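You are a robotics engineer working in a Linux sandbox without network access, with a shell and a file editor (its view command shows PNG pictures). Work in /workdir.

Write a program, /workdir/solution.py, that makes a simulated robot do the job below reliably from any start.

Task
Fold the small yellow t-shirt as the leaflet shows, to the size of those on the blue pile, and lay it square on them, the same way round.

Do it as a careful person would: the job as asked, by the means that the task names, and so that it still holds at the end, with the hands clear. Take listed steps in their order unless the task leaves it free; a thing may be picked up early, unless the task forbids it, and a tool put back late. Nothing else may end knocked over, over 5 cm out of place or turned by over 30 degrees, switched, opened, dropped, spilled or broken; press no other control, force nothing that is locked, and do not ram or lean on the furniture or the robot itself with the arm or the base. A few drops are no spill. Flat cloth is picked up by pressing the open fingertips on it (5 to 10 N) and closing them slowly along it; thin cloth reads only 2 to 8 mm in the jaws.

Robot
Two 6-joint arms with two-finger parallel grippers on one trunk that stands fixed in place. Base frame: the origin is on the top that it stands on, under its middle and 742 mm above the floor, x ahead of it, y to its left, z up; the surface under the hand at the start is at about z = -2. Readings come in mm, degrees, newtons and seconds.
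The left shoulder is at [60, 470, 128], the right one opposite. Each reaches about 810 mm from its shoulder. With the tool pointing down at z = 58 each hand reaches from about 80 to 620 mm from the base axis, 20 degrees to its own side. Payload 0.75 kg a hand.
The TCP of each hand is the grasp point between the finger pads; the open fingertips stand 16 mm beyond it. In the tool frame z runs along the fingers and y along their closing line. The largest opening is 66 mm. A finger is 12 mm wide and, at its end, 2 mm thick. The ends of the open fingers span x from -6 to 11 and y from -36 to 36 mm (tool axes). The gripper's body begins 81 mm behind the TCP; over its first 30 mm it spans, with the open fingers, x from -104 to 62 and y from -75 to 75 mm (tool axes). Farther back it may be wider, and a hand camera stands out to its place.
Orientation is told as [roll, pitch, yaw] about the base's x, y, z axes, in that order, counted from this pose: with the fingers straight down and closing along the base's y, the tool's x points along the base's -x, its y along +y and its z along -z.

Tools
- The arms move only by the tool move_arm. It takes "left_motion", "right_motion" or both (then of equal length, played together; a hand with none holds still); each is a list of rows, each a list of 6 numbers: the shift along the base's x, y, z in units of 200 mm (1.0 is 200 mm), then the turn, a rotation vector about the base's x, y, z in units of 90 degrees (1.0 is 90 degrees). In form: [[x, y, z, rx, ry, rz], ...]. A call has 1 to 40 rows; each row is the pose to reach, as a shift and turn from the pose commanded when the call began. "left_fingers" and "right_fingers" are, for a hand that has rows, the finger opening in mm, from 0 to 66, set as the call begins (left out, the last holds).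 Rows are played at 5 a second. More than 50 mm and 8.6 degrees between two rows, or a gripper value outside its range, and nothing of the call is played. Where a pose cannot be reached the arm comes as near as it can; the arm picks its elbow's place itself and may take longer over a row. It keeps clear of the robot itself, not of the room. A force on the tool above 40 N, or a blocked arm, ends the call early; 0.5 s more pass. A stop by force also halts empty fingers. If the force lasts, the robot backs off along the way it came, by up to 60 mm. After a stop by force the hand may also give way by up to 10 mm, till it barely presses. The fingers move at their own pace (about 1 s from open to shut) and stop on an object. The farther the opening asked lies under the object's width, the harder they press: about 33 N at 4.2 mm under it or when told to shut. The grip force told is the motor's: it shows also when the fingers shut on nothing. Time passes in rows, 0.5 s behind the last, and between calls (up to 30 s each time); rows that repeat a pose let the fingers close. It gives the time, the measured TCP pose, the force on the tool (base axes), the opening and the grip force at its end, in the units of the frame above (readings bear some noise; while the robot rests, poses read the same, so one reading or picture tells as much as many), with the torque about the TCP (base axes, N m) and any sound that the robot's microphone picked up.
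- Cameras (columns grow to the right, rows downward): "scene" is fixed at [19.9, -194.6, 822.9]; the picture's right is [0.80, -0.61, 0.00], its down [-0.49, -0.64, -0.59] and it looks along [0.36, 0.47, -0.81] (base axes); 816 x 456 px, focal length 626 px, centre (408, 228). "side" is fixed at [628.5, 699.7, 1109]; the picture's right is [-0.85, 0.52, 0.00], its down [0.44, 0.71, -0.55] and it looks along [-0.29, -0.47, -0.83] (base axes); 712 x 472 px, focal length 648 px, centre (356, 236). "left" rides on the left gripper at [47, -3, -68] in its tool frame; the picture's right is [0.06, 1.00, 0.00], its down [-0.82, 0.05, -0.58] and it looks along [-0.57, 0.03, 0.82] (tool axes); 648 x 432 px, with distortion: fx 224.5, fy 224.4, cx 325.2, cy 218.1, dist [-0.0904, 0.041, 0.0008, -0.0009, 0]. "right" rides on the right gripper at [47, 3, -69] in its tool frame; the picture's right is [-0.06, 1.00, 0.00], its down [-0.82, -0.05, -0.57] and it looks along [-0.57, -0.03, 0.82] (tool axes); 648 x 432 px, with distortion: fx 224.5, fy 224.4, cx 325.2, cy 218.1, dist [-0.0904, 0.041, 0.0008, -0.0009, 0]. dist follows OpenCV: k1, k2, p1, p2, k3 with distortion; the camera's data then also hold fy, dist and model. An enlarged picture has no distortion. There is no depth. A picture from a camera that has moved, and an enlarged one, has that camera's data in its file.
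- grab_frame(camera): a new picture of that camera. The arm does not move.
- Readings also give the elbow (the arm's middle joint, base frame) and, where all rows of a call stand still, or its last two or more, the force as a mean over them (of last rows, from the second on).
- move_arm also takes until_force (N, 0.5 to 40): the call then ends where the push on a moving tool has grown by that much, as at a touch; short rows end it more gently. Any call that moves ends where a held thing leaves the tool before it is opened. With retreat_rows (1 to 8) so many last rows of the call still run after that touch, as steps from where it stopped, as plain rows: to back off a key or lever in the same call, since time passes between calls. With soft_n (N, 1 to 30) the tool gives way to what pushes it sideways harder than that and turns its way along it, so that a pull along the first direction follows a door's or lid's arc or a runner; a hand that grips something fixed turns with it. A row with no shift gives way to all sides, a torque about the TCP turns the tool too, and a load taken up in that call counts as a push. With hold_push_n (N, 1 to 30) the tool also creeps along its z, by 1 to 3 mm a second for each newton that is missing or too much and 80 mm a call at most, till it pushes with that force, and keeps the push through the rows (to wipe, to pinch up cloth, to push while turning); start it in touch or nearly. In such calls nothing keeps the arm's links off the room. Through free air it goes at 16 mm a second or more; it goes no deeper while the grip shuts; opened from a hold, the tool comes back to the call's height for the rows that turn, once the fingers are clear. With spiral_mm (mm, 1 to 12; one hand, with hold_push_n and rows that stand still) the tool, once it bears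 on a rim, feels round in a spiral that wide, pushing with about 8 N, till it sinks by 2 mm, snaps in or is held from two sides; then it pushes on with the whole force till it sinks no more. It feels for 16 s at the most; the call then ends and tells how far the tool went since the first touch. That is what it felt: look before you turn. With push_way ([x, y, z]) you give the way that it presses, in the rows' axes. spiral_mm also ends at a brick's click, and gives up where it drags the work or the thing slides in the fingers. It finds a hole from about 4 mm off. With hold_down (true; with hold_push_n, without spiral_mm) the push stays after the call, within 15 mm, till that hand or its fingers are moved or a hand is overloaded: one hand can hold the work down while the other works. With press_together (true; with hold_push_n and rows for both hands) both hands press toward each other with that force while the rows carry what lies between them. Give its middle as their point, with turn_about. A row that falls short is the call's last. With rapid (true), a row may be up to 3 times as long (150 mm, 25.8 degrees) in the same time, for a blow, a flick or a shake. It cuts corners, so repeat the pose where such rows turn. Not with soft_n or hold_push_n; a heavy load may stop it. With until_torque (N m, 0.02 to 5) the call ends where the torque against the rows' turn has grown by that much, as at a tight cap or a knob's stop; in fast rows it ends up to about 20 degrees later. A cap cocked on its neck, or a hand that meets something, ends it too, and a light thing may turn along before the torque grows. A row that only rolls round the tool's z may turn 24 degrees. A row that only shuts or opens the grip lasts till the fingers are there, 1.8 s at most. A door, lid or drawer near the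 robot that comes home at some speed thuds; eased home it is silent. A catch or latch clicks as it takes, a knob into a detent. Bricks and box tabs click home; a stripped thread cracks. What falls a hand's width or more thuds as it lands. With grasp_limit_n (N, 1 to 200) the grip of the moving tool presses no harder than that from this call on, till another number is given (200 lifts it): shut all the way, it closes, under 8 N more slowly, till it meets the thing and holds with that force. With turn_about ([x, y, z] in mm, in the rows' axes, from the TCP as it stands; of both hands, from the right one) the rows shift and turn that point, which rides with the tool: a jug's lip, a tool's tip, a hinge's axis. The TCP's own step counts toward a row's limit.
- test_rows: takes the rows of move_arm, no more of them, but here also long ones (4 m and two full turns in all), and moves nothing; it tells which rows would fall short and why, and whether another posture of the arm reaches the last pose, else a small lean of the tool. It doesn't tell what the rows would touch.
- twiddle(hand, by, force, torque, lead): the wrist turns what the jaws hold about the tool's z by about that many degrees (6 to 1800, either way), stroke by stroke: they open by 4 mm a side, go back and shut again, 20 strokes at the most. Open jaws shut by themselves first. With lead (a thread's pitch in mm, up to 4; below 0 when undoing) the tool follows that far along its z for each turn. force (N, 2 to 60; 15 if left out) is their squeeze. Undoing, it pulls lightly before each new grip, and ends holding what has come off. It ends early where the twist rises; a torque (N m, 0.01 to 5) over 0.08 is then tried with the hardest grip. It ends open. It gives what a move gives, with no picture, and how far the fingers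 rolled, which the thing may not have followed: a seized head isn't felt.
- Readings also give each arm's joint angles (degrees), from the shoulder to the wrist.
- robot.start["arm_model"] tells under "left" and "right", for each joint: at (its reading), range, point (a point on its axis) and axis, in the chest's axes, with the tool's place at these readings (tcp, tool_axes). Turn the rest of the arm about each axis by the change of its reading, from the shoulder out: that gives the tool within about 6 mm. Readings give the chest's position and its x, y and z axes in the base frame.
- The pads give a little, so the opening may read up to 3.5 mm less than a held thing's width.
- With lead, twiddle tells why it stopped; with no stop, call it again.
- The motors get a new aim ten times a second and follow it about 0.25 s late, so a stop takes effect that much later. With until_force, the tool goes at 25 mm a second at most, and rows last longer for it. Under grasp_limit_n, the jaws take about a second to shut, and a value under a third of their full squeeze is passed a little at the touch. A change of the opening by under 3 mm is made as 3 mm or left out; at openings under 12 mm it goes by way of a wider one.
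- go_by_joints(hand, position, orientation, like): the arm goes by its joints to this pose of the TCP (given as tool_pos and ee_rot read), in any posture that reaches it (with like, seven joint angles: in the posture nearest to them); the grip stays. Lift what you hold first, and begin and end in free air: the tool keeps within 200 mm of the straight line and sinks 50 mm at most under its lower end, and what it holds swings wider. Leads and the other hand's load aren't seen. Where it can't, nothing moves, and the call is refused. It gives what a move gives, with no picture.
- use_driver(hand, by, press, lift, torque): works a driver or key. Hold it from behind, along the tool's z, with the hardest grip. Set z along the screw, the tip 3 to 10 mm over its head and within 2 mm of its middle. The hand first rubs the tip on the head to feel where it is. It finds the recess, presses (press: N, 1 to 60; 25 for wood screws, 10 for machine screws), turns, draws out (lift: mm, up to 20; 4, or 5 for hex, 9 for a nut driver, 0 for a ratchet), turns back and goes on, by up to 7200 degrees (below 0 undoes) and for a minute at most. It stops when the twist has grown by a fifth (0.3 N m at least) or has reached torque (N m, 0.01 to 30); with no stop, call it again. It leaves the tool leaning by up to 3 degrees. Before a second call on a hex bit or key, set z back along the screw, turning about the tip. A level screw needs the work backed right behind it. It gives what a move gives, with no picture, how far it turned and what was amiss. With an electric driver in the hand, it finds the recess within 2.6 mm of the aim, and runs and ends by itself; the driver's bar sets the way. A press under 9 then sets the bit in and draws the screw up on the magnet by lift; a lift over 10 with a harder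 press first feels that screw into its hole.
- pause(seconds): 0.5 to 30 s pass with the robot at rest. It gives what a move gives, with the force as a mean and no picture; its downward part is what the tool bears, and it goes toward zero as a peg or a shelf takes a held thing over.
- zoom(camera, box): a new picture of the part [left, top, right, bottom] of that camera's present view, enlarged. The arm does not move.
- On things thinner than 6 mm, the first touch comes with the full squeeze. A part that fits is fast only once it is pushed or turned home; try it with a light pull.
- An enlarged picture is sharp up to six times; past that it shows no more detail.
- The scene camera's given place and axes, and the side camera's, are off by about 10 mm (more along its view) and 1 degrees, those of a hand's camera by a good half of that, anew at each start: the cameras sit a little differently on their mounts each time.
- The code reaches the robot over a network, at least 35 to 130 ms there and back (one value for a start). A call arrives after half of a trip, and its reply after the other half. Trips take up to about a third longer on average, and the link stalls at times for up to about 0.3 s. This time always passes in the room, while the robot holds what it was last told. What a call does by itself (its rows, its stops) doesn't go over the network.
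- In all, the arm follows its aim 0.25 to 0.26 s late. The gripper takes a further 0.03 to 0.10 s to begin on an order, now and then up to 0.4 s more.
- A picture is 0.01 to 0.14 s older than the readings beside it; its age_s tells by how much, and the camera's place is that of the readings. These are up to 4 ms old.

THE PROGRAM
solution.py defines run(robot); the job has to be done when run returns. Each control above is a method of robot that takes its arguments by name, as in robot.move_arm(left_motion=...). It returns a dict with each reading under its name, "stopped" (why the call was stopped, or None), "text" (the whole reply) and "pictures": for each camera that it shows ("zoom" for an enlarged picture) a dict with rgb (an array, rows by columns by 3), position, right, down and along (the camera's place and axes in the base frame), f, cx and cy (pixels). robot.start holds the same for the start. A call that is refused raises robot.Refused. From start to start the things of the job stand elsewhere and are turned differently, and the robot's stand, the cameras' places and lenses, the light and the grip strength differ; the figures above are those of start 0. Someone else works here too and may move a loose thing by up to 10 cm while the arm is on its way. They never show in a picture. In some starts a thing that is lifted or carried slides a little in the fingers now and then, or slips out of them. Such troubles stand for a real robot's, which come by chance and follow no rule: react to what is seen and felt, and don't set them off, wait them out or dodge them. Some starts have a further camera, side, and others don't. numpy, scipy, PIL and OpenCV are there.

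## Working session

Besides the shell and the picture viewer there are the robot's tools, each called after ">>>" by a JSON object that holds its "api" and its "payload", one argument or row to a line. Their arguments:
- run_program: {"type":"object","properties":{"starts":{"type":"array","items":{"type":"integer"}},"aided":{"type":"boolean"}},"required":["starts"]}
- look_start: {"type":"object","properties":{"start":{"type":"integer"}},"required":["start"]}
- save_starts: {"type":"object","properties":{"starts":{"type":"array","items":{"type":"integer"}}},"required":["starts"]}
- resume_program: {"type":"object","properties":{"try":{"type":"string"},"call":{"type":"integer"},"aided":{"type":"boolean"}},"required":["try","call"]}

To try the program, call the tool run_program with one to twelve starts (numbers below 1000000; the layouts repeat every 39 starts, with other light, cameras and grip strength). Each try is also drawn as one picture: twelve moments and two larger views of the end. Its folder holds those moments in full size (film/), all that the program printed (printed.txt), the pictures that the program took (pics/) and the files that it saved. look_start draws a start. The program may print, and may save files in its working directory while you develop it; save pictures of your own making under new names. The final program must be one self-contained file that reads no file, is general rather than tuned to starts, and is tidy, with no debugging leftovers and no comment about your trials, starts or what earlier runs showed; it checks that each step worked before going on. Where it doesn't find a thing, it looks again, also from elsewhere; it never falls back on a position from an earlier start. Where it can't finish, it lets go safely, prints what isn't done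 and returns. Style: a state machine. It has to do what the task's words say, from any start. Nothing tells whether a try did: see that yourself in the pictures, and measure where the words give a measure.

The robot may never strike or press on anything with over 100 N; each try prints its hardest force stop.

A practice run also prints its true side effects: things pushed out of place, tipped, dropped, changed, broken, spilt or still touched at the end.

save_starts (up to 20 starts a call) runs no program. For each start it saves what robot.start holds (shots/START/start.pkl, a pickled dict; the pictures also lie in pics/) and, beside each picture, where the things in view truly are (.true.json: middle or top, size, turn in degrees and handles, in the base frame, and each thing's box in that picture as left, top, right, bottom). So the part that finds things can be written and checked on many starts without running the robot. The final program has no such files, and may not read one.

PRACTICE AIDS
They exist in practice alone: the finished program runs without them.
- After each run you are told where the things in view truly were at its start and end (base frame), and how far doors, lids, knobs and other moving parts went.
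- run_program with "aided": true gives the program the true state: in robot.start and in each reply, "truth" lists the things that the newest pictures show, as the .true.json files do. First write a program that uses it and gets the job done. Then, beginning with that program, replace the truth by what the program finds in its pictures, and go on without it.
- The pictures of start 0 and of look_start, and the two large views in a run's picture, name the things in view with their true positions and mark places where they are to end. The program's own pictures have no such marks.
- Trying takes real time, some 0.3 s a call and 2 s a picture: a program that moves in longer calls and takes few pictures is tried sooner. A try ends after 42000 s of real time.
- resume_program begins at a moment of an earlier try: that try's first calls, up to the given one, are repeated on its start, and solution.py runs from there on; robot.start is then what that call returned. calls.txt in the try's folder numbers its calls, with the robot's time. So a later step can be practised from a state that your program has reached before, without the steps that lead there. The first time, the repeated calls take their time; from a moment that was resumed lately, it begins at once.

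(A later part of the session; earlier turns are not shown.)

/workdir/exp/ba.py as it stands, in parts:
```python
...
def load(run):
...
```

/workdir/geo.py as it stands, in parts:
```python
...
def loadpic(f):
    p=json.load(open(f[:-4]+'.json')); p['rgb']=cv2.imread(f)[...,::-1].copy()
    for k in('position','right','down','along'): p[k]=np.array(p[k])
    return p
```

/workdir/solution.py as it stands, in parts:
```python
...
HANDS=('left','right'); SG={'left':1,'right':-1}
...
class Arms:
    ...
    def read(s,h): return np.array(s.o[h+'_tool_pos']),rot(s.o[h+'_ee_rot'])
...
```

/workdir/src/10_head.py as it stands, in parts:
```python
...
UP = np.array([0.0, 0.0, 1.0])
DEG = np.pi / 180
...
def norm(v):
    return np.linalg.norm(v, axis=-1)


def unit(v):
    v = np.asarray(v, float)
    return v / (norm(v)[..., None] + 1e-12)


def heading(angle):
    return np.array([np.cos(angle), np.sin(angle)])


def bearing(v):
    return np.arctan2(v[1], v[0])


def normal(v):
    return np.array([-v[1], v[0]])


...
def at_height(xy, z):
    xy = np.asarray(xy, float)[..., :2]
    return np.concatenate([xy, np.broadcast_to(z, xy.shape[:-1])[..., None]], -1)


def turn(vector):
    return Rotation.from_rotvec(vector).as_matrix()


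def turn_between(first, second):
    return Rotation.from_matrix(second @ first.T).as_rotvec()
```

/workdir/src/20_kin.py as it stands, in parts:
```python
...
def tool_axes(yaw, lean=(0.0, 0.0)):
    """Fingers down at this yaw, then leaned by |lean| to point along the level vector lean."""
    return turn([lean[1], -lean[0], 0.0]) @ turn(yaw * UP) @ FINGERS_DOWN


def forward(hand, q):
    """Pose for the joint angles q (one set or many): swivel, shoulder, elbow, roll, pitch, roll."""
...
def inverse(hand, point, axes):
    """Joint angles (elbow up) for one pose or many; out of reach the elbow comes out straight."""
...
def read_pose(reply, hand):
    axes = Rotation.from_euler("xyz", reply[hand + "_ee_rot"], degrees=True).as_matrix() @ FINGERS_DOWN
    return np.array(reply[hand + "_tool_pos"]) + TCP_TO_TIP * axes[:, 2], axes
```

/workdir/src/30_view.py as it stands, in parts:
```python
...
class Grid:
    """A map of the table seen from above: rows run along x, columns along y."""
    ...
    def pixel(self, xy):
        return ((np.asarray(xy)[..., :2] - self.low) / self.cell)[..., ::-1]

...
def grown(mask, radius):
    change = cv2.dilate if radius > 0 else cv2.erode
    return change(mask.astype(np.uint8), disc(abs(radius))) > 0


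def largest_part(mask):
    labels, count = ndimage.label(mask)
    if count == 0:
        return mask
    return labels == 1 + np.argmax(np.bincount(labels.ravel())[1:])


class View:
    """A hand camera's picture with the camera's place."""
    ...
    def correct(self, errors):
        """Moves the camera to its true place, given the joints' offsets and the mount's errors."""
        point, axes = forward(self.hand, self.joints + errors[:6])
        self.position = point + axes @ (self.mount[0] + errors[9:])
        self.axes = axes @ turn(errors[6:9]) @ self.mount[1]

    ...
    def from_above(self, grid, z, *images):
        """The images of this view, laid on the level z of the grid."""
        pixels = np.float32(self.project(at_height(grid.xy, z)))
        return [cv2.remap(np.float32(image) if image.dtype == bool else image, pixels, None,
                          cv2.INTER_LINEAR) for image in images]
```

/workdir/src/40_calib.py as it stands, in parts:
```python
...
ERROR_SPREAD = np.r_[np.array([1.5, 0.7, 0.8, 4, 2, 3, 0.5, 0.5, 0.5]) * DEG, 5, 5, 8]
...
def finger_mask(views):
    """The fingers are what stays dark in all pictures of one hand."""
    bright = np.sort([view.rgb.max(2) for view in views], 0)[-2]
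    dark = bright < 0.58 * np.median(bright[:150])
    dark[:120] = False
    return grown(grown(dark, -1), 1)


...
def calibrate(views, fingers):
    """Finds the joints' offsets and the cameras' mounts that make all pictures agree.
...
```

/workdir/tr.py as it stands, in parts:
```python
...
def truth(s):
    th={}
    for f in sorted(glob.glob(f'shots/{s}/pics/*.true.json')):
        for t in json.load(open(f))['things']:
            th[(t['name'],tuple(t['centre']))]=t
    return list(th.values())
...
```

```bash
cd /workdir; sed -i 's/FINGER_CORNERS = .*/FINGER_CORNERS = np.array([[7.5, -33.0, 0.0], [7.5, 33.0, 0.0]])/' src/40_calib.py
cat > src/50_arms.py <<'E'

# ---------------------------------------------------------------- moving the arms

class Trouble(Exception):
    """A step did not go as planned."""


def in_rows(start, paths, step, swing):
    """Fills in the hands' paths of equal length, so that no row is longer than step and swing."""
    rows, last = {hand: [] for hand in paths}, dict(start)
    for poses in zip(*paths.values()):
        moves = {hand: (point - last[hand][0], turn_between(last[hand][1], axes))
                 for hand, (point, axes) in zip(paths, poses)}
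        count = int(np.ceil(max(1, *(max(norm(shift) / step, norm(twist) / swing)
                                     for shift, twist in moves.values()))))
        for hand, (shift, twist) in moves.items():
            point, axes = last[hand]
            rows[hand] += [(point + shift * k / count, turn(twist * k / count) @ axes)
                           for k in range(1, count + 1)]
            last[hand] = rows[hand][-1]
    return rows


class Arms:
    """Moves the hands to true poses, allowing for the offsets of the joints' readings."""

    def __init__(self, robot):
        self.robot, self.reply = robot, robot.start
        self.errors = {hand: np.zeros(len(ERROR_SPREAD)) for hand in HANDS}
        self.command = {hand: read_pose(self.reply, hand) for hand in HANDS}

    def shifted(self, hand, pose, sign):
        joints = inverse(hand, *pose)
        plain, moved = forward(hand, joints), forward(hand, joints + sign * self.errors[hand][:6])
        return pose[0] + moved[0] - plain[0], moved[1]

    def aim(self, hand):
        return self.shifted(hand, self.command[hand], 1)

    def pose(self, hand):
        return self.shifted(hand, read_pose(self.reply, hand), 1)

    def force(self, hand):
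        return np.array(self.reply[hand + "_ft_force"])

    def opening(self, hand):
        return self.reply[hand + "_gripper_width"]

    def play(self, paths, fingers=None, step=45.0, **options):
        """Plays a list of poses for each hand named; returns None, or why it ended early."""
        rapid = step > 48
        paths = {hand: [self.shifted(hand, pose, -1) for pose in path] for hand, path in paths.items()}
        rows = in_rows(self.command, paths, step, (20 if rapid else 8.3) * DEG)
        if rapid:
            options["rapid"] = True
        for hand in rows:
            width = fingers.get(hand) if isinstance(fingers, dict) else fingers
            if width is not None:
                options[hand + "_fingers"] = float(width)
        for begin in range(0, max(map(len, rows.values())), 40):
            for hand, path in rows.items():
                point, axes = self.command[hand]
                options[hand + "_motion"] = [
                    np.r_[(p - point) / 200, turn_between(axes, a) / (90 * DEG)].tolist()
                    for p, a in path[begin:begin + 40]]
            self.reply = self.robot.move_arm(**options)
            fault = self.reply["stopped"] or next(
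                (line for line in self.reply["text"].splitlines() if "out of reach" in line), None)
            for hand, path in rows.items():
                self.command[hand] = read_pose(self.reply, hand) if fault else path[:begin + 40][-1]
            if fault:
                return fault
        return None

    def view(self, hand):
        view = View(hand, self.robot.grab_frame(camera=hand)["pictures"][hand], self.reply)
        view.correct(self.errors[hand])
        return view

E
cat > exp/devtail.py <<'E'

# ======== development only
import pickle as _pk, time as _tm, os as _os, sys as _sys, traceback as _tb
np.set_printoptions(precision=1,suppress=True,linewidth=220)
START=int(_os.getcwd().split('start')[-1].split('_')[0]) if 'start' in _os.getcwd() else 0
_LOG=[]
def note(*a):
    with open('notes.txt','a') as f: print(*a,file=f)
def keep(name,obj): _pk.dump(obj,open(name+'.pkl','wb'))
class Proxy:
    def __init__(s,r): s.r=r; s.start=r.start; s.Refused=r.Refused; s.t0=_tm.time(); s.truth=r.start.get('truth',[]); s.n=0
    def __getattr__(s,name):
        def call(**kw):
            o=getattr(s.r,name)(**kw); s.n+=1
            pics=o.get('pictures') or {}
            for c,p in pics.items(): cv2.imwrite(f'c{s.n:03d}_{c}.png',np.ascontiguousarray(p['rgb'][...,::-1]),[cv2.IMWRITE_PNG_COMPRESSION,1])
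            _LOG.append((name,kw,{**o,'pictures':{c:{k:v for k,v in p.items() if k!='rgb'} for c,p in pics.items()}}))
            if o.get('truth'): s.truth=o['truth']
            if name=='move_arm':
                hs=[h for h in HANDS if h+'_motion' in kw]
                note(f"#{s.n} {o['time']:.1f}s/{_tm.time()-s.t0:.0f} rows {len(kw[hs[0]+'_motion'])}",*[f"{h[0]}:{read_pose(o,h)[0].round().astype(int)} F{np.array(o[h+'_ft_force'])} w{o[h+'_gripper_width']}/{o[h+'_finger_force']:.0f}" for h in hs],o['stopped'] or '')
                for l in o['text'].split('\n'):
                    if not any(k in l for k in('left_','right_','chest','time:','joints allow')): note('   !!',l)
            elif pics: note(f'#{s.n} pic',*pics)
            return o
        return call
    def shirt(s):
        for t in s.truth:
            if 'yellow' in t['name']:
                note('  truth own',np.int_(t['own_corners']).tolist(),'neck',t['neck'],'open',t['lies_open'],'top',t['top_z'],{k:v for k,v in t.items() if k not in('own_corners','neck','lies_open','top_z','name','centre','corners','box')}); return t
_run=run
def run(robot):
    p=Proxy(robot)
    try: _run(p)
    except Exception: note(_tb.format_exc()); print(_tb.format_exc()[-300:])
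    finally: keep('log',_LOG)
E
cat > exp/common.py <<'E'

def feasible(h,p,R):
    q=inverse(h,p,R); return bool(np.all((q>JOINT_LOW+[0,0,.1,0,0,0])&(q<JOINT_HIGH-.04)))
def az(h,p): return bearing(np.asarray(p)[:2]-SHOULDER[h][:2])
def auto(h,p,yaw=None,lean=0):
    p=np.array(p,float); a=az(h,p); yaw=a if yaw is None else yaw
    for l in np.arange(lean,125,2)*DEG:
        R=tool_axes(yaw,l*heading(a))
        if feasible(h,p,R): return p,R
    raise Trouble(f'no pose {h} {p}')
def level(h,p,yaw):
    p=np.array(p,float); s=np.sign(np.cos(yaw-az(h,p)))
    for l in np.arange(0,50,2)*DEG:
        R=tool_axes(yaw,s*l*heading(yaw))
        if feasible(h,p,R) and feasible(h,p+50*UP,R): return R
    raise Trouble(f'no level pose {h} {p}')
def line(a,b,n): return [np.array(a,float)+(np.array(b,float)-a)*k/n for k in range(1,n+1)]
def near_yaw(h,p,closing):
    y=bearing(closing)-np.pi/2; a=az(h,p); return a+(y-a+np.pi/2)%np.pi-np.pi/2
def yellow(v):
    a=np.float32(cv2.GaussianBlur(v.rgb,(0,0),.7))+4; a/=v.white
    r,g,b=a[...,0],a[...,1],a[...,2]
    return (b<.62*np.minimum(r,g*1.15))&(r>.12)
CAL=[([230,250,380],0,0,0),([290,230,330],70,10,0),([180,250,330],-60,5,0),([220,170,280],-110,10,0),([200,200,300],0,18,-90),([170,190,280],110,10,0),([170,270,200],30,25,0),([240,170,330],0,-12,0)]
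class X:
    def __init__(s,robot):
        s.r=robot; s.A=A=Arms(robot); V=[]
        for p,roll,lean,da in CAL:
            T={}
            for h in HANDS:
                q=np.array(p)*[1,SIDE[h],1]; a=az(h,q); T[h]=[(q,tool_axes(a+roll*DEG*SIDE[h],lean*DEG*heading(a-da*DEG*SIDE[h])))]
            s.go(T,OPEN,step=80); V+=[A.view(h) for h in HANDS]
        s.F={h:finger_mask([v for v in V if v.hand==h]) for h in HANDS}
        for v in V: v.clear=~grown(s.F[v.hand],3)
        A.errors,pts=calibrate(V,s.F); note([A.errors[h]/np.r_[[DEG]*9,1,1,1] for h in HANDS])
        s.white={h:np.median(np.concatenate([v.rgb[:170].reshape(-1,3)[v.rgb[:170].min(2).ravel()>np.percentile(v.rgb[:170].min(2),60)] for v in V if v.hand==h]),0) for h in HANDS}
        s.z={}
        keep('cal',(A.errors,s.white,s.F,pts))
    def go(s,paths,f=None,**kw):
        e=s.A.play(paths,f,**kw)
        if e and 'until_force' not in kw: raise Trouble(e)
        return e
    def touch(s,P):
        R={h:level(h,at_height(p,0),az(h,p)) for h,p in P.items()}
        s.go({h:[(at_height(p,100),R[h]),(at_height(p,25),R[h])] for h,p in P.items()},step=70)
        s.go({h:[(at_height(p,-17),R[h])] for h,p in P.items()},step=12)
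        for h in P: s.z[h]=s.A.pose(h)[0][2]
        note('table',s.z); s.zt=np.mean(list(s.z.values()))
        s.go({h:[(at_height(p,120),R[h])] for h,p in P.items()},step=70)
    def view(s,h):
        v=s.A.view(h); v.white=s.white[h]; return v
    def snap(s,*c):
        for k in c or ('scene','side'): s.r.grab_frame(camera=k)
        return s.r.shirt()
    def pinch(s,G,w=OPEN,depth=7,hover=70,dz=0,**kw):
        Y={h:near_yaw(h,p,c) for h,(p,c) in G.items()}; R={h:level(h,at_height(p,0),Y[h]) for h,(p,c) in G.items()}
        s.go({h:[(at_height(p,s.z[h]+z+dz),R[h]) for z in(hover,hover/2+10)] for h,(p,c) in G.items()},w,step=80)
        E={h:(s.A.aim(h)[0]-s.A.pose(h)[0])*[1,1,0] for h in G}
        s.go({h:[(at_height(p,s.z[h]+z+dz)+E[h],R[h]) for z in(12,-depth*norm(p[:2]-SHOULDER[h][:2])/330)] for h,(p,c) in G.items()})
        s.go({h:[s.A.aim(h)] for h in G},0,**kw)
        return Y
E
cat > exp/e2.py <<'E'

GR=Grid((-50,-350),(470,450),1.5)
def run(robot):
    x=X(robot); A=x.A; k=START//39; rng=np.random.default_rng(START)
    x.touch({'left':np.array([330.,330]),'right':np.array([360.,-230])})
    t=x.snap('scene'); c=np.array(t['centre'][:2])+rng.uniform(-45,45,2)
    def lookpose(h,p): 
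        a=az(h,p); return auto(h,at_height(p[:2]-60*heading(a),230),a,5)
    def tail(h,d,exp):
        v=x.view(h); m,im=v.from_above(GR,x.zt+3,yellow(v),v.rgb); m=(m>.5)&(GR.xy[...,0]<455)&(norm(GR.xy-exp)<230); m=largest_part(grown(grown(m,-1),1))
        P=GR.xy[m]; tip=P[np.argmax(P@d)]; inw=unit(P[norm(P-tip)<45].mean(0)-tip); g=tip+inw*22
        im=im[...,::-1].copy(); cv2.circle(im,np.int32(GR.pixel(g)),4,(0,0,255),-1); cv2.imwrite(f'o{robot.n:03d}.jpg',im[::-1,::-1]); robot.shirt(); note('tail',tip,inw)
        return g,(normal(inw) if k%2 else inw)
    def lift(h,xy,z,n=8):
        p=A.aim(h)[0]; q=inverse(h,*A.aim(h)); L=[at_height(p,70)]+line(at_height(p,70),at_height(xy,z),n)
        return [auto(h,p,az(h,p)-q[5]*(1-i/n)) for i,p in enumerate(L)]
    def lay(h,xy,d,z0,z1,run):
        return [auto(h,p) for p in line(at_height(xy,z0),at_height(xy+d*run,z1),int((z0-z1)/30))]
    W=(66,66,45)[k%3]
    x.pinch({'right':(c,heading(az('right',c)+np.pi/2))},hover=130,dz=22,w=50)
    a=np.array([270.,110]); d=np.array([0,-1.])
    x.go({'right':lift('right',a,480)},step=70); x.snap()
    P=lay('right',a,d,480,170,230); x.go({'right':P,'left':[lookpose('left',a)]*len(P)},step=50)
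    x.pinch({'left':tail('left',-d,a+60*d)},w=W)
    x.go({'right':[A.aim('right')]},OPEN)
    a=np.array([240.,20]); d=np.array([0,1.])
    P=lift('left',a,610); x.go({'left':P,'right':[auto('right',[250,-250,250])]*len(P)},step=70); x.snap()
    x.go({'left':lay('left',a,d,610,330,230)},step=50); x.go({'right':[lookpose('right',a+50*d)]},step=70)
    x.pinch({'right':tail('right',-d,a+60*d)},w=W)
    def both(xc,half,z,n):
        return {h:[auto(h,p,az(h,p)-inverse(h,*A.aim(h))[5]*(1-(i+1)/n),lean=40*(i+1)/n) for i,p in enumerate(line(A.aim(h)[0],[xc,60+SIDE[h]*half,z],n))] for h in HANDS}
    def stretch(xc,half,top,z):
        while half<top:
            half+=12; x.go(both(xc,half,z,1)); f=(A.force('right')-A.force('left'))[1]/2; note('gap',norm(A.pose('left')[0]-A.pose('right')[0]),'pull',f)
            if f>5.5: break
        return half
    x.go(both(330,210,430,8),step=70); half=stretch(330,210,290,430); t=x.snap()
    own=np.array(t['own_corners']); D={h:norm(own-A.pose(h)[0]) for h in HANDS}; note(D)
    free=min(HANDS,key=lambda h:D[h][:2].min()); hold=OTHER[free]
    x.go(both(130,half-15,120,9),step=50); x.snap()
    x.go({free:[A.aim(free)]},OPEN); a=np.array([290.,60+SIDE[free]*60])
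    x.go({free:[auto(free,A.aim(free)[0]+100*UP),lookpose(free,a)]},step=70)
    x.pinch({free:tail(free,np.array([1.,0]),a)},w=W)
    x.go(both(400,160,450,9),step=70); half=stretch(400,160,260,450); t=x.snap()
    x.go(both(90,half-12,70,12),step=50); x.snap()
    x.go({h:[A.aim(h)] for h in HANDS},OPEN)
    x.go({h:[auto(h,A.aim(h)[0]+100*UP,lean=30),auto(h,[250,60+SIDE[h]*170,400],-SIDE[h]*np.pi/2)] for h in HANDS},step=80)
    x.snap('left','right','scene','side')
E
cat src/[0-9]*.py exp/common.py exp/e2.py exp/devtail.py > solution.py
cat > fake.py <<'E'
# kinematic dry run of solution.py: catches plain bugs before a slow try
import sys,os,pickle,glob,numpy as np
sys.path.insert(0,'/workdir'); from geo import loadpic; from tr import truth
from scipy.spatial.transform import Rotation as Rot
s=int(sys.argv[1]); os.makedirs(f'/tmp/f_start{s}',exist_ok=True)
st=pickle.load(open(f'shots/{s%39}/start.pkl','rb')); st['truth']=truth(s%39)
PICS={c:loadpic(f'runs/004_start1/pics/00{i}_{c}.png') for i,c in((3,'left'),(4,'right'),(5,'scene'))}; PICS['side']=PICS['scene']
src=open('solution.py').read(); os.chdir(f'/tmp/f_start{s}'); open('notes.txt','w')
G={}; exec(compile(src,'/workdir/solution.py','exec'),G)
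G['calibrate']=lambda V,F:({h:np.zeros(12) for h in F},np.zeros((0,3)))
class R:
    class Refused(Exception): pass
    start=st; o=dict(st,pictures={})
    def move_arm(s,**kw):
        o=s.o=dict(s.o)
        for h in('left','right'):
            if h+'_motion' in kw:
                p0=np.array(o[h+'_tool_pos']); r0=Rot.from_euler('xyz',o[h+'_ee_rot'],degrees=True)
                for r in np.array(kw[h+'_motion']):
                    o[h+'_tool_pos']=list(p0+200*r[:3]); o[h+'_ee_rot']=list((Rot.from_rotvec(r[3:]*np.pi/2)*r0).as_euler('xyz',degrees=True))
                    q=G['inverse'](h,*G['read_pose'](o,h))
                    if np.any(q<G['JOINT_LOW']-.04)|np.any(q>G['JOINT_HIGH']+.04): print('limit',o['time'],h,np.degrees(q).round())
                n=len(kw[h+'_motion'])
                if h+'_fingers' in kw: o[h+'_gripper_width']=max(3,kw[h+'_fingers'])
        o['time']+=.2*n+.6; return o
    def grab_frame(s,camera):
        p=dict(PICS[camera])
        if camera in('left','right'):
            a,A=G['read_pose'](st,camera); b,B=G['read_pose'](s.o,camera); q=st['pictures'][camera]
            p['position']=b+B@A.T@(q['position']-a)
            for k in('right','down','along'): p[k]=B@A.T@q[k]
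        return dict(pictures={camera:p},truth=st['truth'])
G['run'](R())
E
python3 fake.py 1; tail -5 /tmp/f_start1/notes.txt
```

```text
limit 11.200000000000001 left [-59.  24.  40.   0. 128.   0.]
limit 11.200000000000001 right [ 59.  24.  40.  -0. 128.  -0.]
limit 16.800000000000004 right [ 69.  69.   0.   0. 103.  -0.]
limit 20.600000000000005 right [70. 56. 10.  0. 90. -0.]
limit 20.600000000000005 right [70. 52. 10.  0. 87. -0.]
limit 20.600000000000005 right [70. 53.  0.  0. 87. -0.]
limit 20.600000000000005 right [70. 49.  1.  0. 80. -0.]
limit 20.600000000000005 right [70. 47.  0.  0. 73. -0.]
limit 20.600000000000005 right [70. 45.  0.  0. 65. -0.]
limit 23.200000000000006 right [70. 44.  0.  0. 68.  0.]
limit 23.200000000000006 right [70. 44.  0.  0. 70.  0.]
limit 23.200000000000006 right [70. 44.  0.  0. 72.  0.]
limit 23.200000000000006 right [69. 44.  0.  0. 74.  0.]
limit 23.200000000000006 right [69. 44.  0.  0. 76. -0.]
limit 23.200000000000006 right [69. 41.  7.  0. 83. -0.]
limit 30.80000000000001 left [-68.  28.   8.  -0. 102. -22.]
limit 30.80000000000001 left [-68.  30.   0.   1.  99. -16.]
limit 30.80000000000001 left [-68.  29.   0.  -0.  91. -11.]
limit 30.80000000000001 left [-68.  28.   0.   1.  83.  -6.]
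limit 30.80000000000001 left [-68.  28.   0.  -0.  74.   0.]
limit 34.40000000000001 left [-67.  27.   0.  -0.  85.   0.]
limit 34.40000000000001 left [-66.  23.   8.  -0.  92.   0.]
.items()}; R={h:level(h,at_height(p,0),Y[h]) for h,(p,c) in G.items()}
                                                         ~~~~~^^^^^^^^^^^^^^^^^^^^^^^
  File "/workdir/solution.py", line 416, in level
    raise Trouble(f'no level pose {h} {p}')
Trouble: no level pose right [141.7 152.    0. ]

                                                         ~~~~~^^^^^^^^^^^^^^^^^^^^^^^
  File "/workdir/solution.py", line 416, in level
    raise Trouble(f'no level pose {h} {p}')
Trouble: no level pose right [141.7 152.    0. ]
```

```bash
cd /workdir; python3 - <<'E'
import re
s=open('src/50_arms.py').read()
a=s.index('def in_rows'); b=s.index('class Arms')
s=s[:a]+'''def in_rows(paths, step, swing):
    """Poses along the hands' joint paths of equal length, no farther apart than step and swing."""
    rows = {hand: [] for hand in paths}
    for k in range(1, max(map(len, paths.values()))):
        for count in itertools.count(2):
            parts = {hand: forward(hand, np.linspace(path[k - 1], path[k], count))
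                     for hand, path in paths.items()}
            if all(norm(np.diff(points, axis=0)).max() <= step
                   and norm(turn_between(axes[:-1], axes[1:])).max() <= swing
                   for points, axes in parts.values()):
                break
        for hand, (points, axes) in parts.items():
            rows[hand] += zip(points[1:], axes[1:])
    return rows


'''+s[b:]
a=s.index('    def shifted'); b=s.index('    def force')
s=s[:a]+'''    def joints(self, hand):
        return inverse(hand, *self.command[hand]) + self.errors[hand][:6]

    def aim(self, hand):
        return forward(hand, self.joints(hand))

    def pose(self, hand):
        return forward(hand, inverse(hand, *read_pose(self.reply, hand)) + self.errors[hand][:6])

'''+s[b:]
s=s.replace('''        paths = {hand: [self.shifted(hand, pose, -1) for pose in path] for hand, path in paths.items()}
        rows = in_rows(self.command, paths, step, (20 if rapid else 8.3) * DEG)
''','''        paths = {hand: np.array([self.joints(hand)] + [inverse(hand, *pose) for pose in path])
                 - self.errors[hand][:6] for hand, path in paths.items()}
        rows = in_rows(paths, step, (20 if rapid else 8.3) * DEG)
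''')
open('src/50_arms.py','w').write(s)
s=open('src/10_head.py').read()
s=s.replace("second @ first.T","second @ np.swapaxes(first, -1, -2)")
open('src/10_head.py','w').write(s)
s=open('exp/common.py').read()
a=s.index('def level'); b=s.index('def line')
s=s[:a]+'''def level(h,p,yaw0):
    p=np.array(p,float)
    for yaw in np.linspace(yaw0,az(h,p),10):
      for l in np.arange(0,36,2)*DEG:
        R=tool_axes(yaw,l*heading(yaw))
        if feasible(h,p,R) and feasible(h,p+70*UP,R): return R
    raise Trouble(f'no level pose {h} {p}')
'''+s[b:]
s=s.replace("([240,170,330],0,-12,0)","([230,190,300],0,-12,0)")
s=s.replace("s.go({h:[(at_height(p,s.z[h]+z+dz),R[h]) for z in(hover,hover/2+10)]","s.go({h:[(at_height(p,s.z[h]+z+dz),R[h]) for z in(hover,40)]")
open('exp/common.py','w').write(s)
s=open('exp/e2.py').read()
s=s.replace("hover=130,dz=22","hover=75,dz=22")
open('exp/e2.py','w').write(s)
E
cat src/[0-9]*.py exp/common.py exp/e2.py exp/devtail.py > solution.py; for s in 1 40 79; do python3 fake.py $s;  tail -6 /tmp/f_start$s/notes.txt | head -1; done
```

```text
limit 20.400000000000006 right [70. 56. 10.  0. 90. -0.]
limit 20.400000000000006 right [70. 52. 10.  0. 87. -0.]
limit 20.400000000000006 right [70. 53.  0.  0. 87. -0.]
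limit 20.400000000000006 right [70. 49.  1.  0. 80. -0.]
limit 20.400000000000006 right [70. 47.  0.  0. 73. -0.]
limit 20.400000000000006 right [70. 45.  0.  0. 65. -0.]
limit 23.000000000000007 right [70. 44.  0.  0. 68. -0.]
limit 23.000000000000007 right [70. 44.  0.  0. 70. -0.]
limit 23.000000000000007 right [70. 44.  0.  0. 72. -0.]
limit 23.000000000000007 right [69. 44.  0.  0. 74. -0.]
limit 23.000000000000007 right [69. 44.  0.  0. 76. -0.]
limit 23.000000000000007 right [69. 41.  7.  0. 83. -0.]
limit 30.60000000000001 left [-68.  28.   8.  -0. 102. -22.]
limit 30.60000000000001 left [-68.  31.   0.  -0.  98. -16.]
limit 30.60000000000001 left [-68.  29.   0.  -0.  91. -11.]
limit 30.60000000000001 left [-68.  29.   0.  -0.  82.  -5.]
limit 30.60000000000001 left [-68.  28.   0.  -0.  74.   0.]
limit 34.20000000000001 left [-67.  27.   0.  -0.  85.   0.]
limit 34.20000000000001 left [-66.  23.   8.  -0.  92.   0.]
limit 59.59999999999998 right [47. 32. 10. -0. 94.  0.]
limit 62.19999999999998 right [46. 34.  5. -0. 99.  0.]
#85 75.6s/1 rows 8 l:[252 228 400] F[-0.1  0.1 -0.6] w66.0/0 r:[ 252 -106  401] F[-0.1  0.6  0. ] w66.0/0 
limit 20.400000000000006 right [69. 47. 11.  0. 82. -0.]
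limit 20.400000000000006 right [69. 44. 11.  0. 75. -0.]
limit 20.400000000000006 right [70. 47.  0.  0. 73. -0.]
limit 20.400000000000006 right [70. 45.  0.  0. 65. -0.]
limit 23.000000000000007 right [70. 44.  0.  0. 68. -0.]
limit 23.000000000000007 right [70. 44.  0.  0. 70. -0.]
limit 23.000000000000007 right [70. 44.  0.  0. 72. -0.]
limit 23.000000000000007 right [69. 44.  0.  0. 74. -0.]
limit 23.000000000000007 right [69. 44.  0.  0. 76. -0.]
limit 23.000000000000007 right [69. 41.  7.  0. 83. -0.]
limit 30.400000000000006 left [-68.  28.   8.  -0. 102.   1.]
limit 30.400000000000006 left [-68.  29.   0.  -0.  91.   0.]
limit 30.400000000000006 left [-68.  28.   0.  -0.  74.   0.]
limit 33.400000000000006 left [-67.  27.   0.  -0.  85.   0.]
limit 33.400000000000006 left [-66.  23.   8.  -0.  92.   0.]
limit 58.799999999999976 right [47. 32. 10. -0. 94.  0.]
limit 61.39999999999998 right [46. 34.  5. -0. 99.  0.]
#85 74.8s/1 rows 8 l:[252 228 400] F[-0.1  0.1 -0.6] w66.0/0 r:[ 252 -106  401] F[-0.1  0.6  0. ] w66.0/0 
limit 20.200000000000006 right [68. 47. 10.  0. 88. -0.]
limit 20.200000000000006 right [68. 48.  0.  0. 86. -0.]
limit 20.200000000000006 right [69. 46.  0.  0. 76. -0.]
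limit 20.200000000000006 right [70. 45.  0.  0. 65. -0.]
limit 22.800000000000008 right [70. 44.  0.  0. 68. -0.]
limit 22.800000000000008 right [70. 44.  0.  0. 70. -0.]
limit 22.800000000000008 right [70. 44.  0.  0. 72. -0.]
limit 22.800000000000008 right [69. 44.  0.  0. 74. -0.]
limit 22.800000000000008 right [69. 44.  0.  0. 76. -0.]
limit 22.800000000000008 right [69. 41.  7.  0. 83. -0.]
limit 30.400000000000013 left [-68.  28.   8.  -0. 102. -22.]
limit 30.400000000000013 left [-68.  31.   0.  -0.  98. -16.]
limit 30.400000000000013 left [-68.  29.   0.  -0.  91. -11.]
limit 30.400000000000013 left [-68.  29.   0.  -0.  82.  -5.]
limit 30.400000000000013 left [-68.  28.   0.  -0.  74.   0.]
limit 34.000000000000014 left [-67.  27.   0.  -0.  85.   0.]
limit 34.000000000000014 left [-66.  23.   8.  -0.  92.   0.]
limit 59.399999999999984 right [47. 32. 10. -0. 94.  0.]
limit 61.999999999999986 right [46. 34.  5. -0. 99.  0.]
#85 75.4s/1 rows 8 l:[252 228 400] F[-0.1  0.1 -0.6] w66.0/0 r:[ 252 -106  401] F[-0.1  0.6  0. ] w66.0/0 
```

```bash
cd /workdir; python3 - <<'E'
s=open('src/50_arms.py').read()
s=s.replace('''np.r_[(p - point) / 200, turn_between(axes, a) / (90 * DEG)].tolist()''','''np.r_[(p - point - TCP_TO_TIP * (a - axes)[:, 2]) / 200,
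                          turn_between(axes, a) / (90 * DEG)].tolist()''')
open('src/50_arms.py','w').write(s)
E
cat src/[0-9]*.py exp/common.py exp/e2.py exp/devtail.py > solution.py; for s in 1 40 79; do python3 fake.py $s | head -5;  tail -6 /tmp/f_start$s/notes.txt | head -1; done
```

```text
#85 75.6s/1 rows 8 l:[250 230 400] F[-0.1  0.1 -0.6] w66.0/0 r:[ 250 -110  400] F[-0.1  0.6  0. ] w66.0/0 
#85 74.8s/1 rows 8 l:[250 230 400] F[-0.1  0.1 -0.6] w66.0/0 r:[ 250 -110  400] F[-0.1  0.6  0. ] w66.0/0 
#85 75.4s/1 rows 8 l:[250 230 400] F[-0.1  0.1 -0.6] w66.0/0 r:[ 250 -110  400] F[-0.1  0.6  0. ] w66.0/0 
```

>>> {"api": "run_program", "payload": {
  "starts": [1,40,79,118,157,196,235,274,313,352,391,430],
  "aided": true
}}

```text
start 1: the program ran to its end; ended at 89 s after 77 calls; force stops 0; side effects: kid tee is still touched; picture: runs/005_start1/film.png
truly, at the start (base frame, mm): small yellow t-shirt middle [271.0, 56.0, 17.0], its own corners (two of the hem, then the upper outer ends) [[223.0, 28.0, -2.0], [275.0, 63.0, -4.0], [311.0, -2.0, -4.0], [215.0, 166.0, -4.0]], the middle of its top edge [313.0, 96.0, -3.0], 22% lying open; leaflet middle [564.0, -31.0, 127.0], turned -97.0 degrees; folded blue t-shirt middle [107.0, -246.0, 26.0], turned -86.0 degrees; folded blue t-shirt middle [106.0, -257.0, 5.0], turned -89.0 degrees
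truly, at the end (base frame, mm): small yellow t-shirt middle [98.0, -8.0, 16.0], its own corners (two of the hem, then the upper outer ends) [[180.0, -12.0, -1.0], [171.0, -127.0, 20.0], [106.0, -175.0, 41.0], [157.0, 169.0, -4.0]], the middle of its top edge [71.0, -39.0, 17.0], 39% lying open; folded blue t-shirt middle [107.0, -246.0, 26.0], turned -86.0 degrees

start 40: the program ran to its end; ended at 39 s after 37 calls; force stops 1, the hardest at 48 N; side effects: kid tee is still touched; picture: runs/005_start40/film.png
truly, at the start (base frame, mm): small yellow t-shirt middle [271.0, 56.0, 17.0], its own corners (two of the hem, then the upper outer ends) [[223.0, 28.0, -2.0], [275.0, 63.0, -4.0], [311.0, -2.0, -4.0], [215.0, 166.0, -4.0]], the middle of its top edge [313.0, 96.0, -3.0], 22% lying open; leaflet middle [564.0, -31.0, 127.0], turned -97.0 degrees; folded blue t-shirt middle [107.0, -246.0, 26.0], turned -86.0 degrees; folded blue t-shirt middle [106.0, -257.0, 5.0], turned -89.0 degrees
truly, at the end (base frame, mm): small yellow t-shirt middle [260.0, -153.0, 73.0], its own corners (two of the hem, then the upper outer ends) [[167.0, -123.0, -3.0], [247.0, -194.0, 36.0], [247.0, -239.0, 2.0], [216.0, -51.0, -4.0]], the middle of its top edge [253.0, -163.0, 20.0], 16% lying open; folded blue t-shirt middle [107.0, -246.0, 26.0], turned -86.0 degrees; folded blue t-shirt middle [106.0, -257.0, 5.0], turned -89.0 degrees; leaflet middle [564.0, -31.0, 127.0], turned -97.0 degrees
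ntil_force' not in kw: raise Trouble(e)
                                      ^^^^^^^^^^^^^^^^
<run_path>.Trouble: stopped in row 5 (right hand): the force on the tool passed its limit at 48 N (the readings are from after the stop) (hand on the other arm); the commanded pose is now the measured one

start 79: the program ran to its end; ended at 61 s after 54 calls; force stops 0; side effects: kid tee is still touched; picture: runs/005_start79/film.png
truly, at the start (base frame, mm): small yellow t-shirt middle [271.0, 56.0, 17.0], its own corners (two of the hem, then the upper outer ends) [[223.0, 28.0, -2.0], [275.0, 63.0, -4.0], [311.0, -2.0, -4.0], [215.0, 166.0, -4.0]], the middle of its top edge [313.0, 96.0, -3.0], 22% lying open; leaflet middle [564.0, -31.0, 127.0], turned -97.0 degrees; folded blue t-shirt middle [107.0, -246.0, 26.0], turned -86.0 degrees; folded blue t-shirt middle [106.0, -257.0, 5.0], turned -89.0 degrees
truly, at the end (base frame, mm): small yellow t-shirt middle [279.0, 274.0, 196.0], its own corners (two of the hem, then the upper outer ends) [[294.0, 333.0, 245.0], [246.0, 284.0, 35.0], [229.0, 182.0, -4.0], [291.0, 285.0, 354.0]], the middle of its top edge [354.0, 243.0, 162.0], 13% lying open; folded blue t-shirt middle [107.0, -246.0, 26.0], turned -86.0 degrees; folded blue t-shirt middle [106.0, -257.0, 5.0], turned -89.0 degrees; leaflet middle [564.0, -31.0, 127.0], turned -97.0 degrees
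^^^^^^^^^^^^^^^^^^^^^^^^^^^
  File "solution.py", line 442, in go
    if e and 'until_force' not in kw: raise Trouble(e)
                                      ^^^^^^^^^^^^^^^^
<run_path>.Trouble: stopped in row 4 (right hand): the held thing left the tool; the commanded pose is now the measured one

start 118: the program ran to its end; ended at 41 s after 37 calls; force stops 1, the hardest at 47 N; side effects: kid tee is still touched; picture: runs/005_start118/film.png
truly, at the start (base frame, mm): small yellow t-shirt middle [271.0, 56.0, 17.0], its own corners (two of the hem, then the upper outer ends) [[223.0, 28.0, -2.0], [275.0, 63.0, -4.0], [311.0, -2.0, -4.0], [215.0, 166.0, -4.0]], the middle of its top edge [313.0, 96.0, -3.0], 22% lying open; leaflet middle [564.0, -31.0, 127.0], turned -97.0 degrees; folded blue t-shirt middle [107.0, -246.0, 26.0], turned -86.0 degrees; folded blue t-shirt middle [106.0, -257.0, 5.0], turned -89.0 degrees
truly, at the end (base frame, mm): small yellow t-shirt middle [252.0, -135.0, 67.0], its own corners (two of the hem, then the upper outer ends) [[213.0, 10.0, -3.0], [222.0, -87.0, -4.0], [235.0, -210.0, -4.0], [228.0, -84.0, 4.0]], the middle of its top edge [303.0, -162.0, 47.0], 18% lying open; folded blue t-shirt middle [107.0, -246.0, 26.0], turned -86.0 degrees; folded blue t-shirt middle [106.0, -257.0, 5.0], turned -89.0 degrees; leaflet middle [564.0, -31.0, 127.0], turned -97.0 degrees
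ntil_force' not in kw: raise Trouble(e)
                                      ^^^^^^^^^^^^^^^^
<run_path>.Trouble: stopped in row 5 (right hand): the force on the tool passed its limit at 47 N (the readings are from after the stop) (hand on the other arm); the commanded pose is now the measured one

start 157: the program ran to its end; ended at 62 s after 54 calls; force stops 0; side effects: kid tee is still touched; picture: runs/005_start157/film.png
truly, at the start (base frame, mm): small yellow t-shirt middle [271.0, 56.0, 17.0], its own corners (two of the hem, then the upper outer ends) [[223.0, 28.0, -2.0], [275.0, 63.0, -4.0], [311.0, -2.0, -4.0], [215.0, 166.0, -4.0]], the middle of its top edge [313.0, 96.0, -3.0], 22% lying open; leaflet middle [564.0, -31.0, 127.0], turned -97.0 degrees; folded blue t-shirt middle [107.0, -246.0, 26.0], turned -86.0 degrees; folded blue t-shirt middle [106.0, -257.0, 5.0], turned -89.0 degrees
truly, at the end (base frame, mm): small yellow t-shirt middle [292.0, -145.0, 154.0], its own corners (two of the hem, then the upper outer ends) [[274.0, -182.0, 223.0], [286.0, -170.0, 390.0], [250.0, -188.0, 39.0], [218.0, -99.0, -4.0]], the middle of its top edge [379.0, -128.0, -4.0], 13% lying open; folded blue t-shirt middle [107.0, -246.0, 26.0], turned -86.0 degrees; leaflet middle [564.0, -31.0, 127.0], turned -97.0 degrees; folded blue t-shirt middle [106.0, -257.0, 5.0], turned -89.0 degrees
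^^^^^^^^^^^^^^^^^^^^^^^^^^^^
  File "solution.py", line 442, in go
    if e and 'until_force' not in kw: raise Trouble(e)
                                      ^^^^^^^^^^^^^^^^
<run_path>.Trouble: stopped in row 3 (left hand): the held thing left the tool; the commanded pose is now the measured one

start 196: the program ran to its end; ended at 35 s after 37 calls; force stops 1, the hardest at 49 N; side effects: kid tee is still touched; picture: runs/005_start196/film.png
truly, at the start (base frame, mm): small yellow t-shirt middle [271.0, 56.0, 17.0], its own corners (two of the hem, then the upper outer ends) [[223.0, 28.0, -2.0], [275.0, 63.0, -4.0], [311.0, -2.0, -4.0], [215.0, 166.0, -4.0]], the middle of its top edge [313.0, 96.0, -3.0], 22% lying open; leaflet middle [564.0, -31.0, 127.0], turned -97.0 degrees; folded blue t-shirt middle [107.0, -246.0, 26.0], turned -86.0 degrees; folded blue t-shirt middle [106.0, -257.0, 5.0], turned -89.0 degrees
truly, at the end (base frame, mm): small yellow t-shirt middle [266.0, -147.0, 92.0], its own corners (two of the hem, then the upper outer ends) [[182.0, -93.0, -3.0], [249.0, -204.0, 82.0], [228.0, -224.0, 45.0], [304.0, -72.0, -4.0]], the middle of its top edge [275.0, -164.0, 77.0], 15% lying open; folded blue t-shirt middle [107.0, -246.0, 26.0], turned -86.0 degrees; folded blue t-shirt middle [106.0, -257.0, 5.0], turned -89.0 degrees; leaflet middle [564.0, -31.0, 127.0], turned -97.0 degrees
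until_force' not in kw: raise Trouble(e)
                                      ^^^^^^^^^^^^^^^^
<run_path>.Trouble: stopped in row 5 (left hand): the force on the tool passed its limit at 49 N (the readings are from after the stop) (hand on the other arm); the commanded pose is now the measured one

start 235: the program ran to its end; ended at 81 s after 75 calls; force stops 0; side effects: kid tee is still touched; picture: runs/005_start235/film.png
truly, at the start (base frame, mm): small yellow t-shirt middle [271.0, 56.0, 17.0], its own corners (two of the hem, then the upper outer ends) [[223.0, 28.0, -2.0], [275.0, 63.0, -4.0], [311.0, -2.0, -4.0], [215.0, 166.0, -4.0]], the middle of its top edge [313.0, 96.0, -3.0], 22% lying open; leaflet middle [564.0, -31.0, 127.0], turned -97.0 degrees; folded blue t-shirt middle [107.0, -246.0, 26.0], turned -86.0 degrees; folded blue t-shirt middle [106.0, -257.0, 5.0], turned -89.0 degrees
truly, at the end (base frame, mm): small yellow t-shirt middle [110.0, 66.0, 10.0], its own corners (two of the hem, then the upper outer ends) [[212.0, 192.0, 0.0], [125.0, 133.0, 35.0], [121.0, -142.0, 7.0], [71.0, 230.0, -2.0]], the middle of its top edge [106.0, 47.0, 20.0], 42% lying open; folded blue t-shirt middle [107.0, -246.0, 26.0], turned -86.0 degrees

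start 274: the program ran to its end; ended at 37 s after 37 calls; force stops 1, the hardest at 66 N; side effects: kid tee is still touched; picture: runs/005_start274/film.png
truly, at the start (base frame, mm): small yellow t-shirt middle [271.0, 56.0, 17.0], its own corners (two of the hem, then the upper outer ends) [[223.0, 28.0, -2.0], [275.0, 63.0, -4.0], [311.0, -2.0, -4.0], [215.0, 166.0, -4.0]], the middle of its top edge [313.0, 96.0, -3.0], 22% lying open; leaflet middle [564.0, -31.0, 127.0], turned -97.0 degrees; folded blue t-shirt middle [107.0, -246.0, 26.0], turned -86.0 degrees; folded blue t-shirt middle [106.0, -257.0, 5.0], turned -89.0 degrees
truly, at the end (base frame, mm): small yellow t-shirt middle [271.0, -123.0, 88.0], its own corners (two of the hem, then the upper outer ends) [[264.0, -141.0, -1.0], [289.0, -163.0, 80.0], [265.0, -221.0, 39.0], [299.0, -97.0, -4.0]], the middle of its top edge [310.0, -118.0, 86.0], 18% lying open; folded blue t-shirt middle [107.0, -246.0, 26.0], turned -86.0 degrees; folded blue t-shirt middle [106.0, -257.0, 5.0], turned -89.0 degrees; leaflet middle [564.0, -31.0, 127.0], turned -97.0 degrees
42, in go
    if e and 'until_force' not in kw: raise Trouble(e)
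                                      ^^^^^^^^^^^^^^^^
<run_path>.Trouble: stopped in row 5 (left hand): the force on the tool passed its limit at 66 N (the readings are from after the stop); the commanded pose is now the measured one

start 313: the program ran to its end; ended at 81 s after 78 calls; force stops 0; side effects: kid tee is still touched; picture: runs/005_start313/film.png
truly, at the start (base frame, mm): small yellow t-shirt middle [271.0, 56.0, 17.0], its own corners (two of the hem, then the upper outer ends) [[223.0, 28.0, -2.0], [275.0, 63.0, -4.0], [311.0, -2.0, -4.0], [215.0, 166.0, -4.0]], the middle of its top edge [313.0, 96.0, -3.0], 22% lying open; folded blue t-shirt middle [107.0, -246.0, 26.0], turned -86.0 degrees; leaflet middle [564.0, -31.0, 127.0], turned -97.0 degrees; folded blue t-shirt middle [106.0, -257.0, 5.0], turned -89.0 degrees
truly, at the end (base frame, mm): small yellow t-shirt middle [95.0, 99.0, 12.0], its own corners (two of the hem, then the upper outer ends) [[208.0, 171.0, -4.0], [115.0, -111.0, 6.0], [118.0, -95.0, 16.0], [91.0, 314.0, -4.0]], the middle of its top edge [143.0, 99.0, 8.0], 35% lying open; folded blue t-shirt middle [107.0, -246.0, 26.0], turned -86.0 degrees

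start 352: the program ran to its end; ended at 34 s after 37 calls; force stops 1, the hardest at 49 N; side effects: kid tee is still touched; picture: runs/005_start352/film.png
truly, at the start (base frame, mm): small yellow t-shirt middle [271.0, 56.0, 17.0], its own corners (two of the hem, then the upper outer ends) [[223.0, 28.0, -2.0], [275.0, 63.0, -4.0], [311.0, -2.0, -4.0], [215.0, 166.0, -4.0]], the middle of its top edge [313.0, 96.0, -3.0], 22% lying open; leaflet middle [564.0, -31.0, 127.0], turned -97.0 degrees; folded blue t-shirt middle [107.0, -246.0, 26.0], turned -86.0 degrees; folded blue t-shirt middle [106.0, -257.0, 5.0], turned -89.0 degrees
truly, at the end (base frame, mm): small yellow t-shirt middle [282.0, -133.0, 75.0], its own corners (two of the hem, then the upper outer ends) [[241.0, -160.0, 119.0], [228.0, -175.0, 13.0], [220.0, -200.0, -4.0], [227.0, -9.0, -2.0]], the middle of its top edge [266.0, -91.0, -3.0], 16% lying open; folded blue t-shirt middle [107.0, -246.0, 26.0], turned -86.0 degrees; folded blue t-shirt middle [106.0, -257.0, 5.0], turned -89.0 degrees; leaflet middle [564.0, -31.0, 127.0], turned -97.0 degrees
until_force' not in kw: raise Trouble(e)
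                                      ^^^^^^^^^^^^^^^^
<run_path>.Trouble: stopped in row 5 (left hand): the force on the tool passed its limit at 49 N (the readings are from after the stop) (hand on the other arm); the commanded pose is now the measured one

start 391: the program ran to its end; ended at 86 s after 78 calls; force stops 0; side effects: none; picture: runs/005_start391/film.png
truly, at the start (base frame, mm): small yellow t-shirt middle [271.0, 56.0, 17.0], its own corners (two of the hem, then the upper outer ends) [[223.0, 28.0, -2.0], [275.0, 63.0, -4.0], [311.0, -2.0, -4.0], [215.0, 166.0, -4.0]], the middle of its top edge [313.0, 96.0, -3.0], 22% lying open; leaflet middle [564.0, -31.0, 127.0], turned -97.0 degrees; folded blue t-shirt middle [107.0, -246.0, 26.0], turned -86.0 degrees; folded blue t-shirt middle [106.0, -257.0, 5.0], turned -89.0 degrees
truly, at the end (base frame, mm): small yellow t-shirt middle [98.0, 26.0, 12.0], its own corners (two of the hem, then the upper outer ends) [[206.0, -25.0, -3.0], [79.0, -174.0, 45.0], [153.0, 38.0, 1.0], [124.0, 239.0, 9.0]], the middle of its top edge [100.0, 150.0, 6.0], 33% lying open; folded blue t-shirt middle [107.0, -246.0, 26.0], turned -86.0 degrees

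start 430: the program ran to its end; ended at 39 s after 37 calls; force stops 1, the hardest at 45 N; side effects: kid tee is still touched; picture: runs/005_start430/film.png
truly, at the start (base frame, mm): small yellow t-shirt middle [271.0, 56.0, 17.0], its own corners (two of the hem, then the upper outer ends) [[223.0, 28.0, -2.0], [275.0, 63.0, -4.0], [311.0, -2.0, -4.0], [215.0, 166.0, -4.0]], the middle of its top edge [313.0, 96.0, -3.0], 22% lying open; leaflet middle [564.0, -31.0, 127.0], turned -97.0 degrees; folded blue t-shirt middle [107.0, -246.0, 26.0], turned -86.0 degrees; folded blue t-shirt middle [106.0, -257.0, 5.0], turned -89.0 degrees
truly, at the end (base frame, mm): small yellow t-shirt middle [259.0, -148.0, 77.0], its own corners (two of the hem, then the upper outer ends) [[223.0, -142.0, -4.0], [242.0, -188.0, 39.0], [241.0, -230.0, 2.0], [216.0, -35.0, -3.0]], the middle of its top edge [245.0, -156.0, 27.0], 15% lying open; folded blue t-shirt middle [107.0, -246.0, 26.0], turned -86.0 degrees; folded blue t-shirt middle [106.0, -257.0, 5.0], turned -89.0 degrees; leaflet middle [564.0, -31.0, 127.0], turned -97.0 degrees
until_force' not in kw: raise Trouble(e)
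                                      ^^^^^^^^^^^^^^^^
<run_path>.Trouble: stopped in row 4 (left hand): the force on the tool passed its limit at 45 N (the readings are from after the stop) (hand on the other arm); the commanded pose is now the measured one
```

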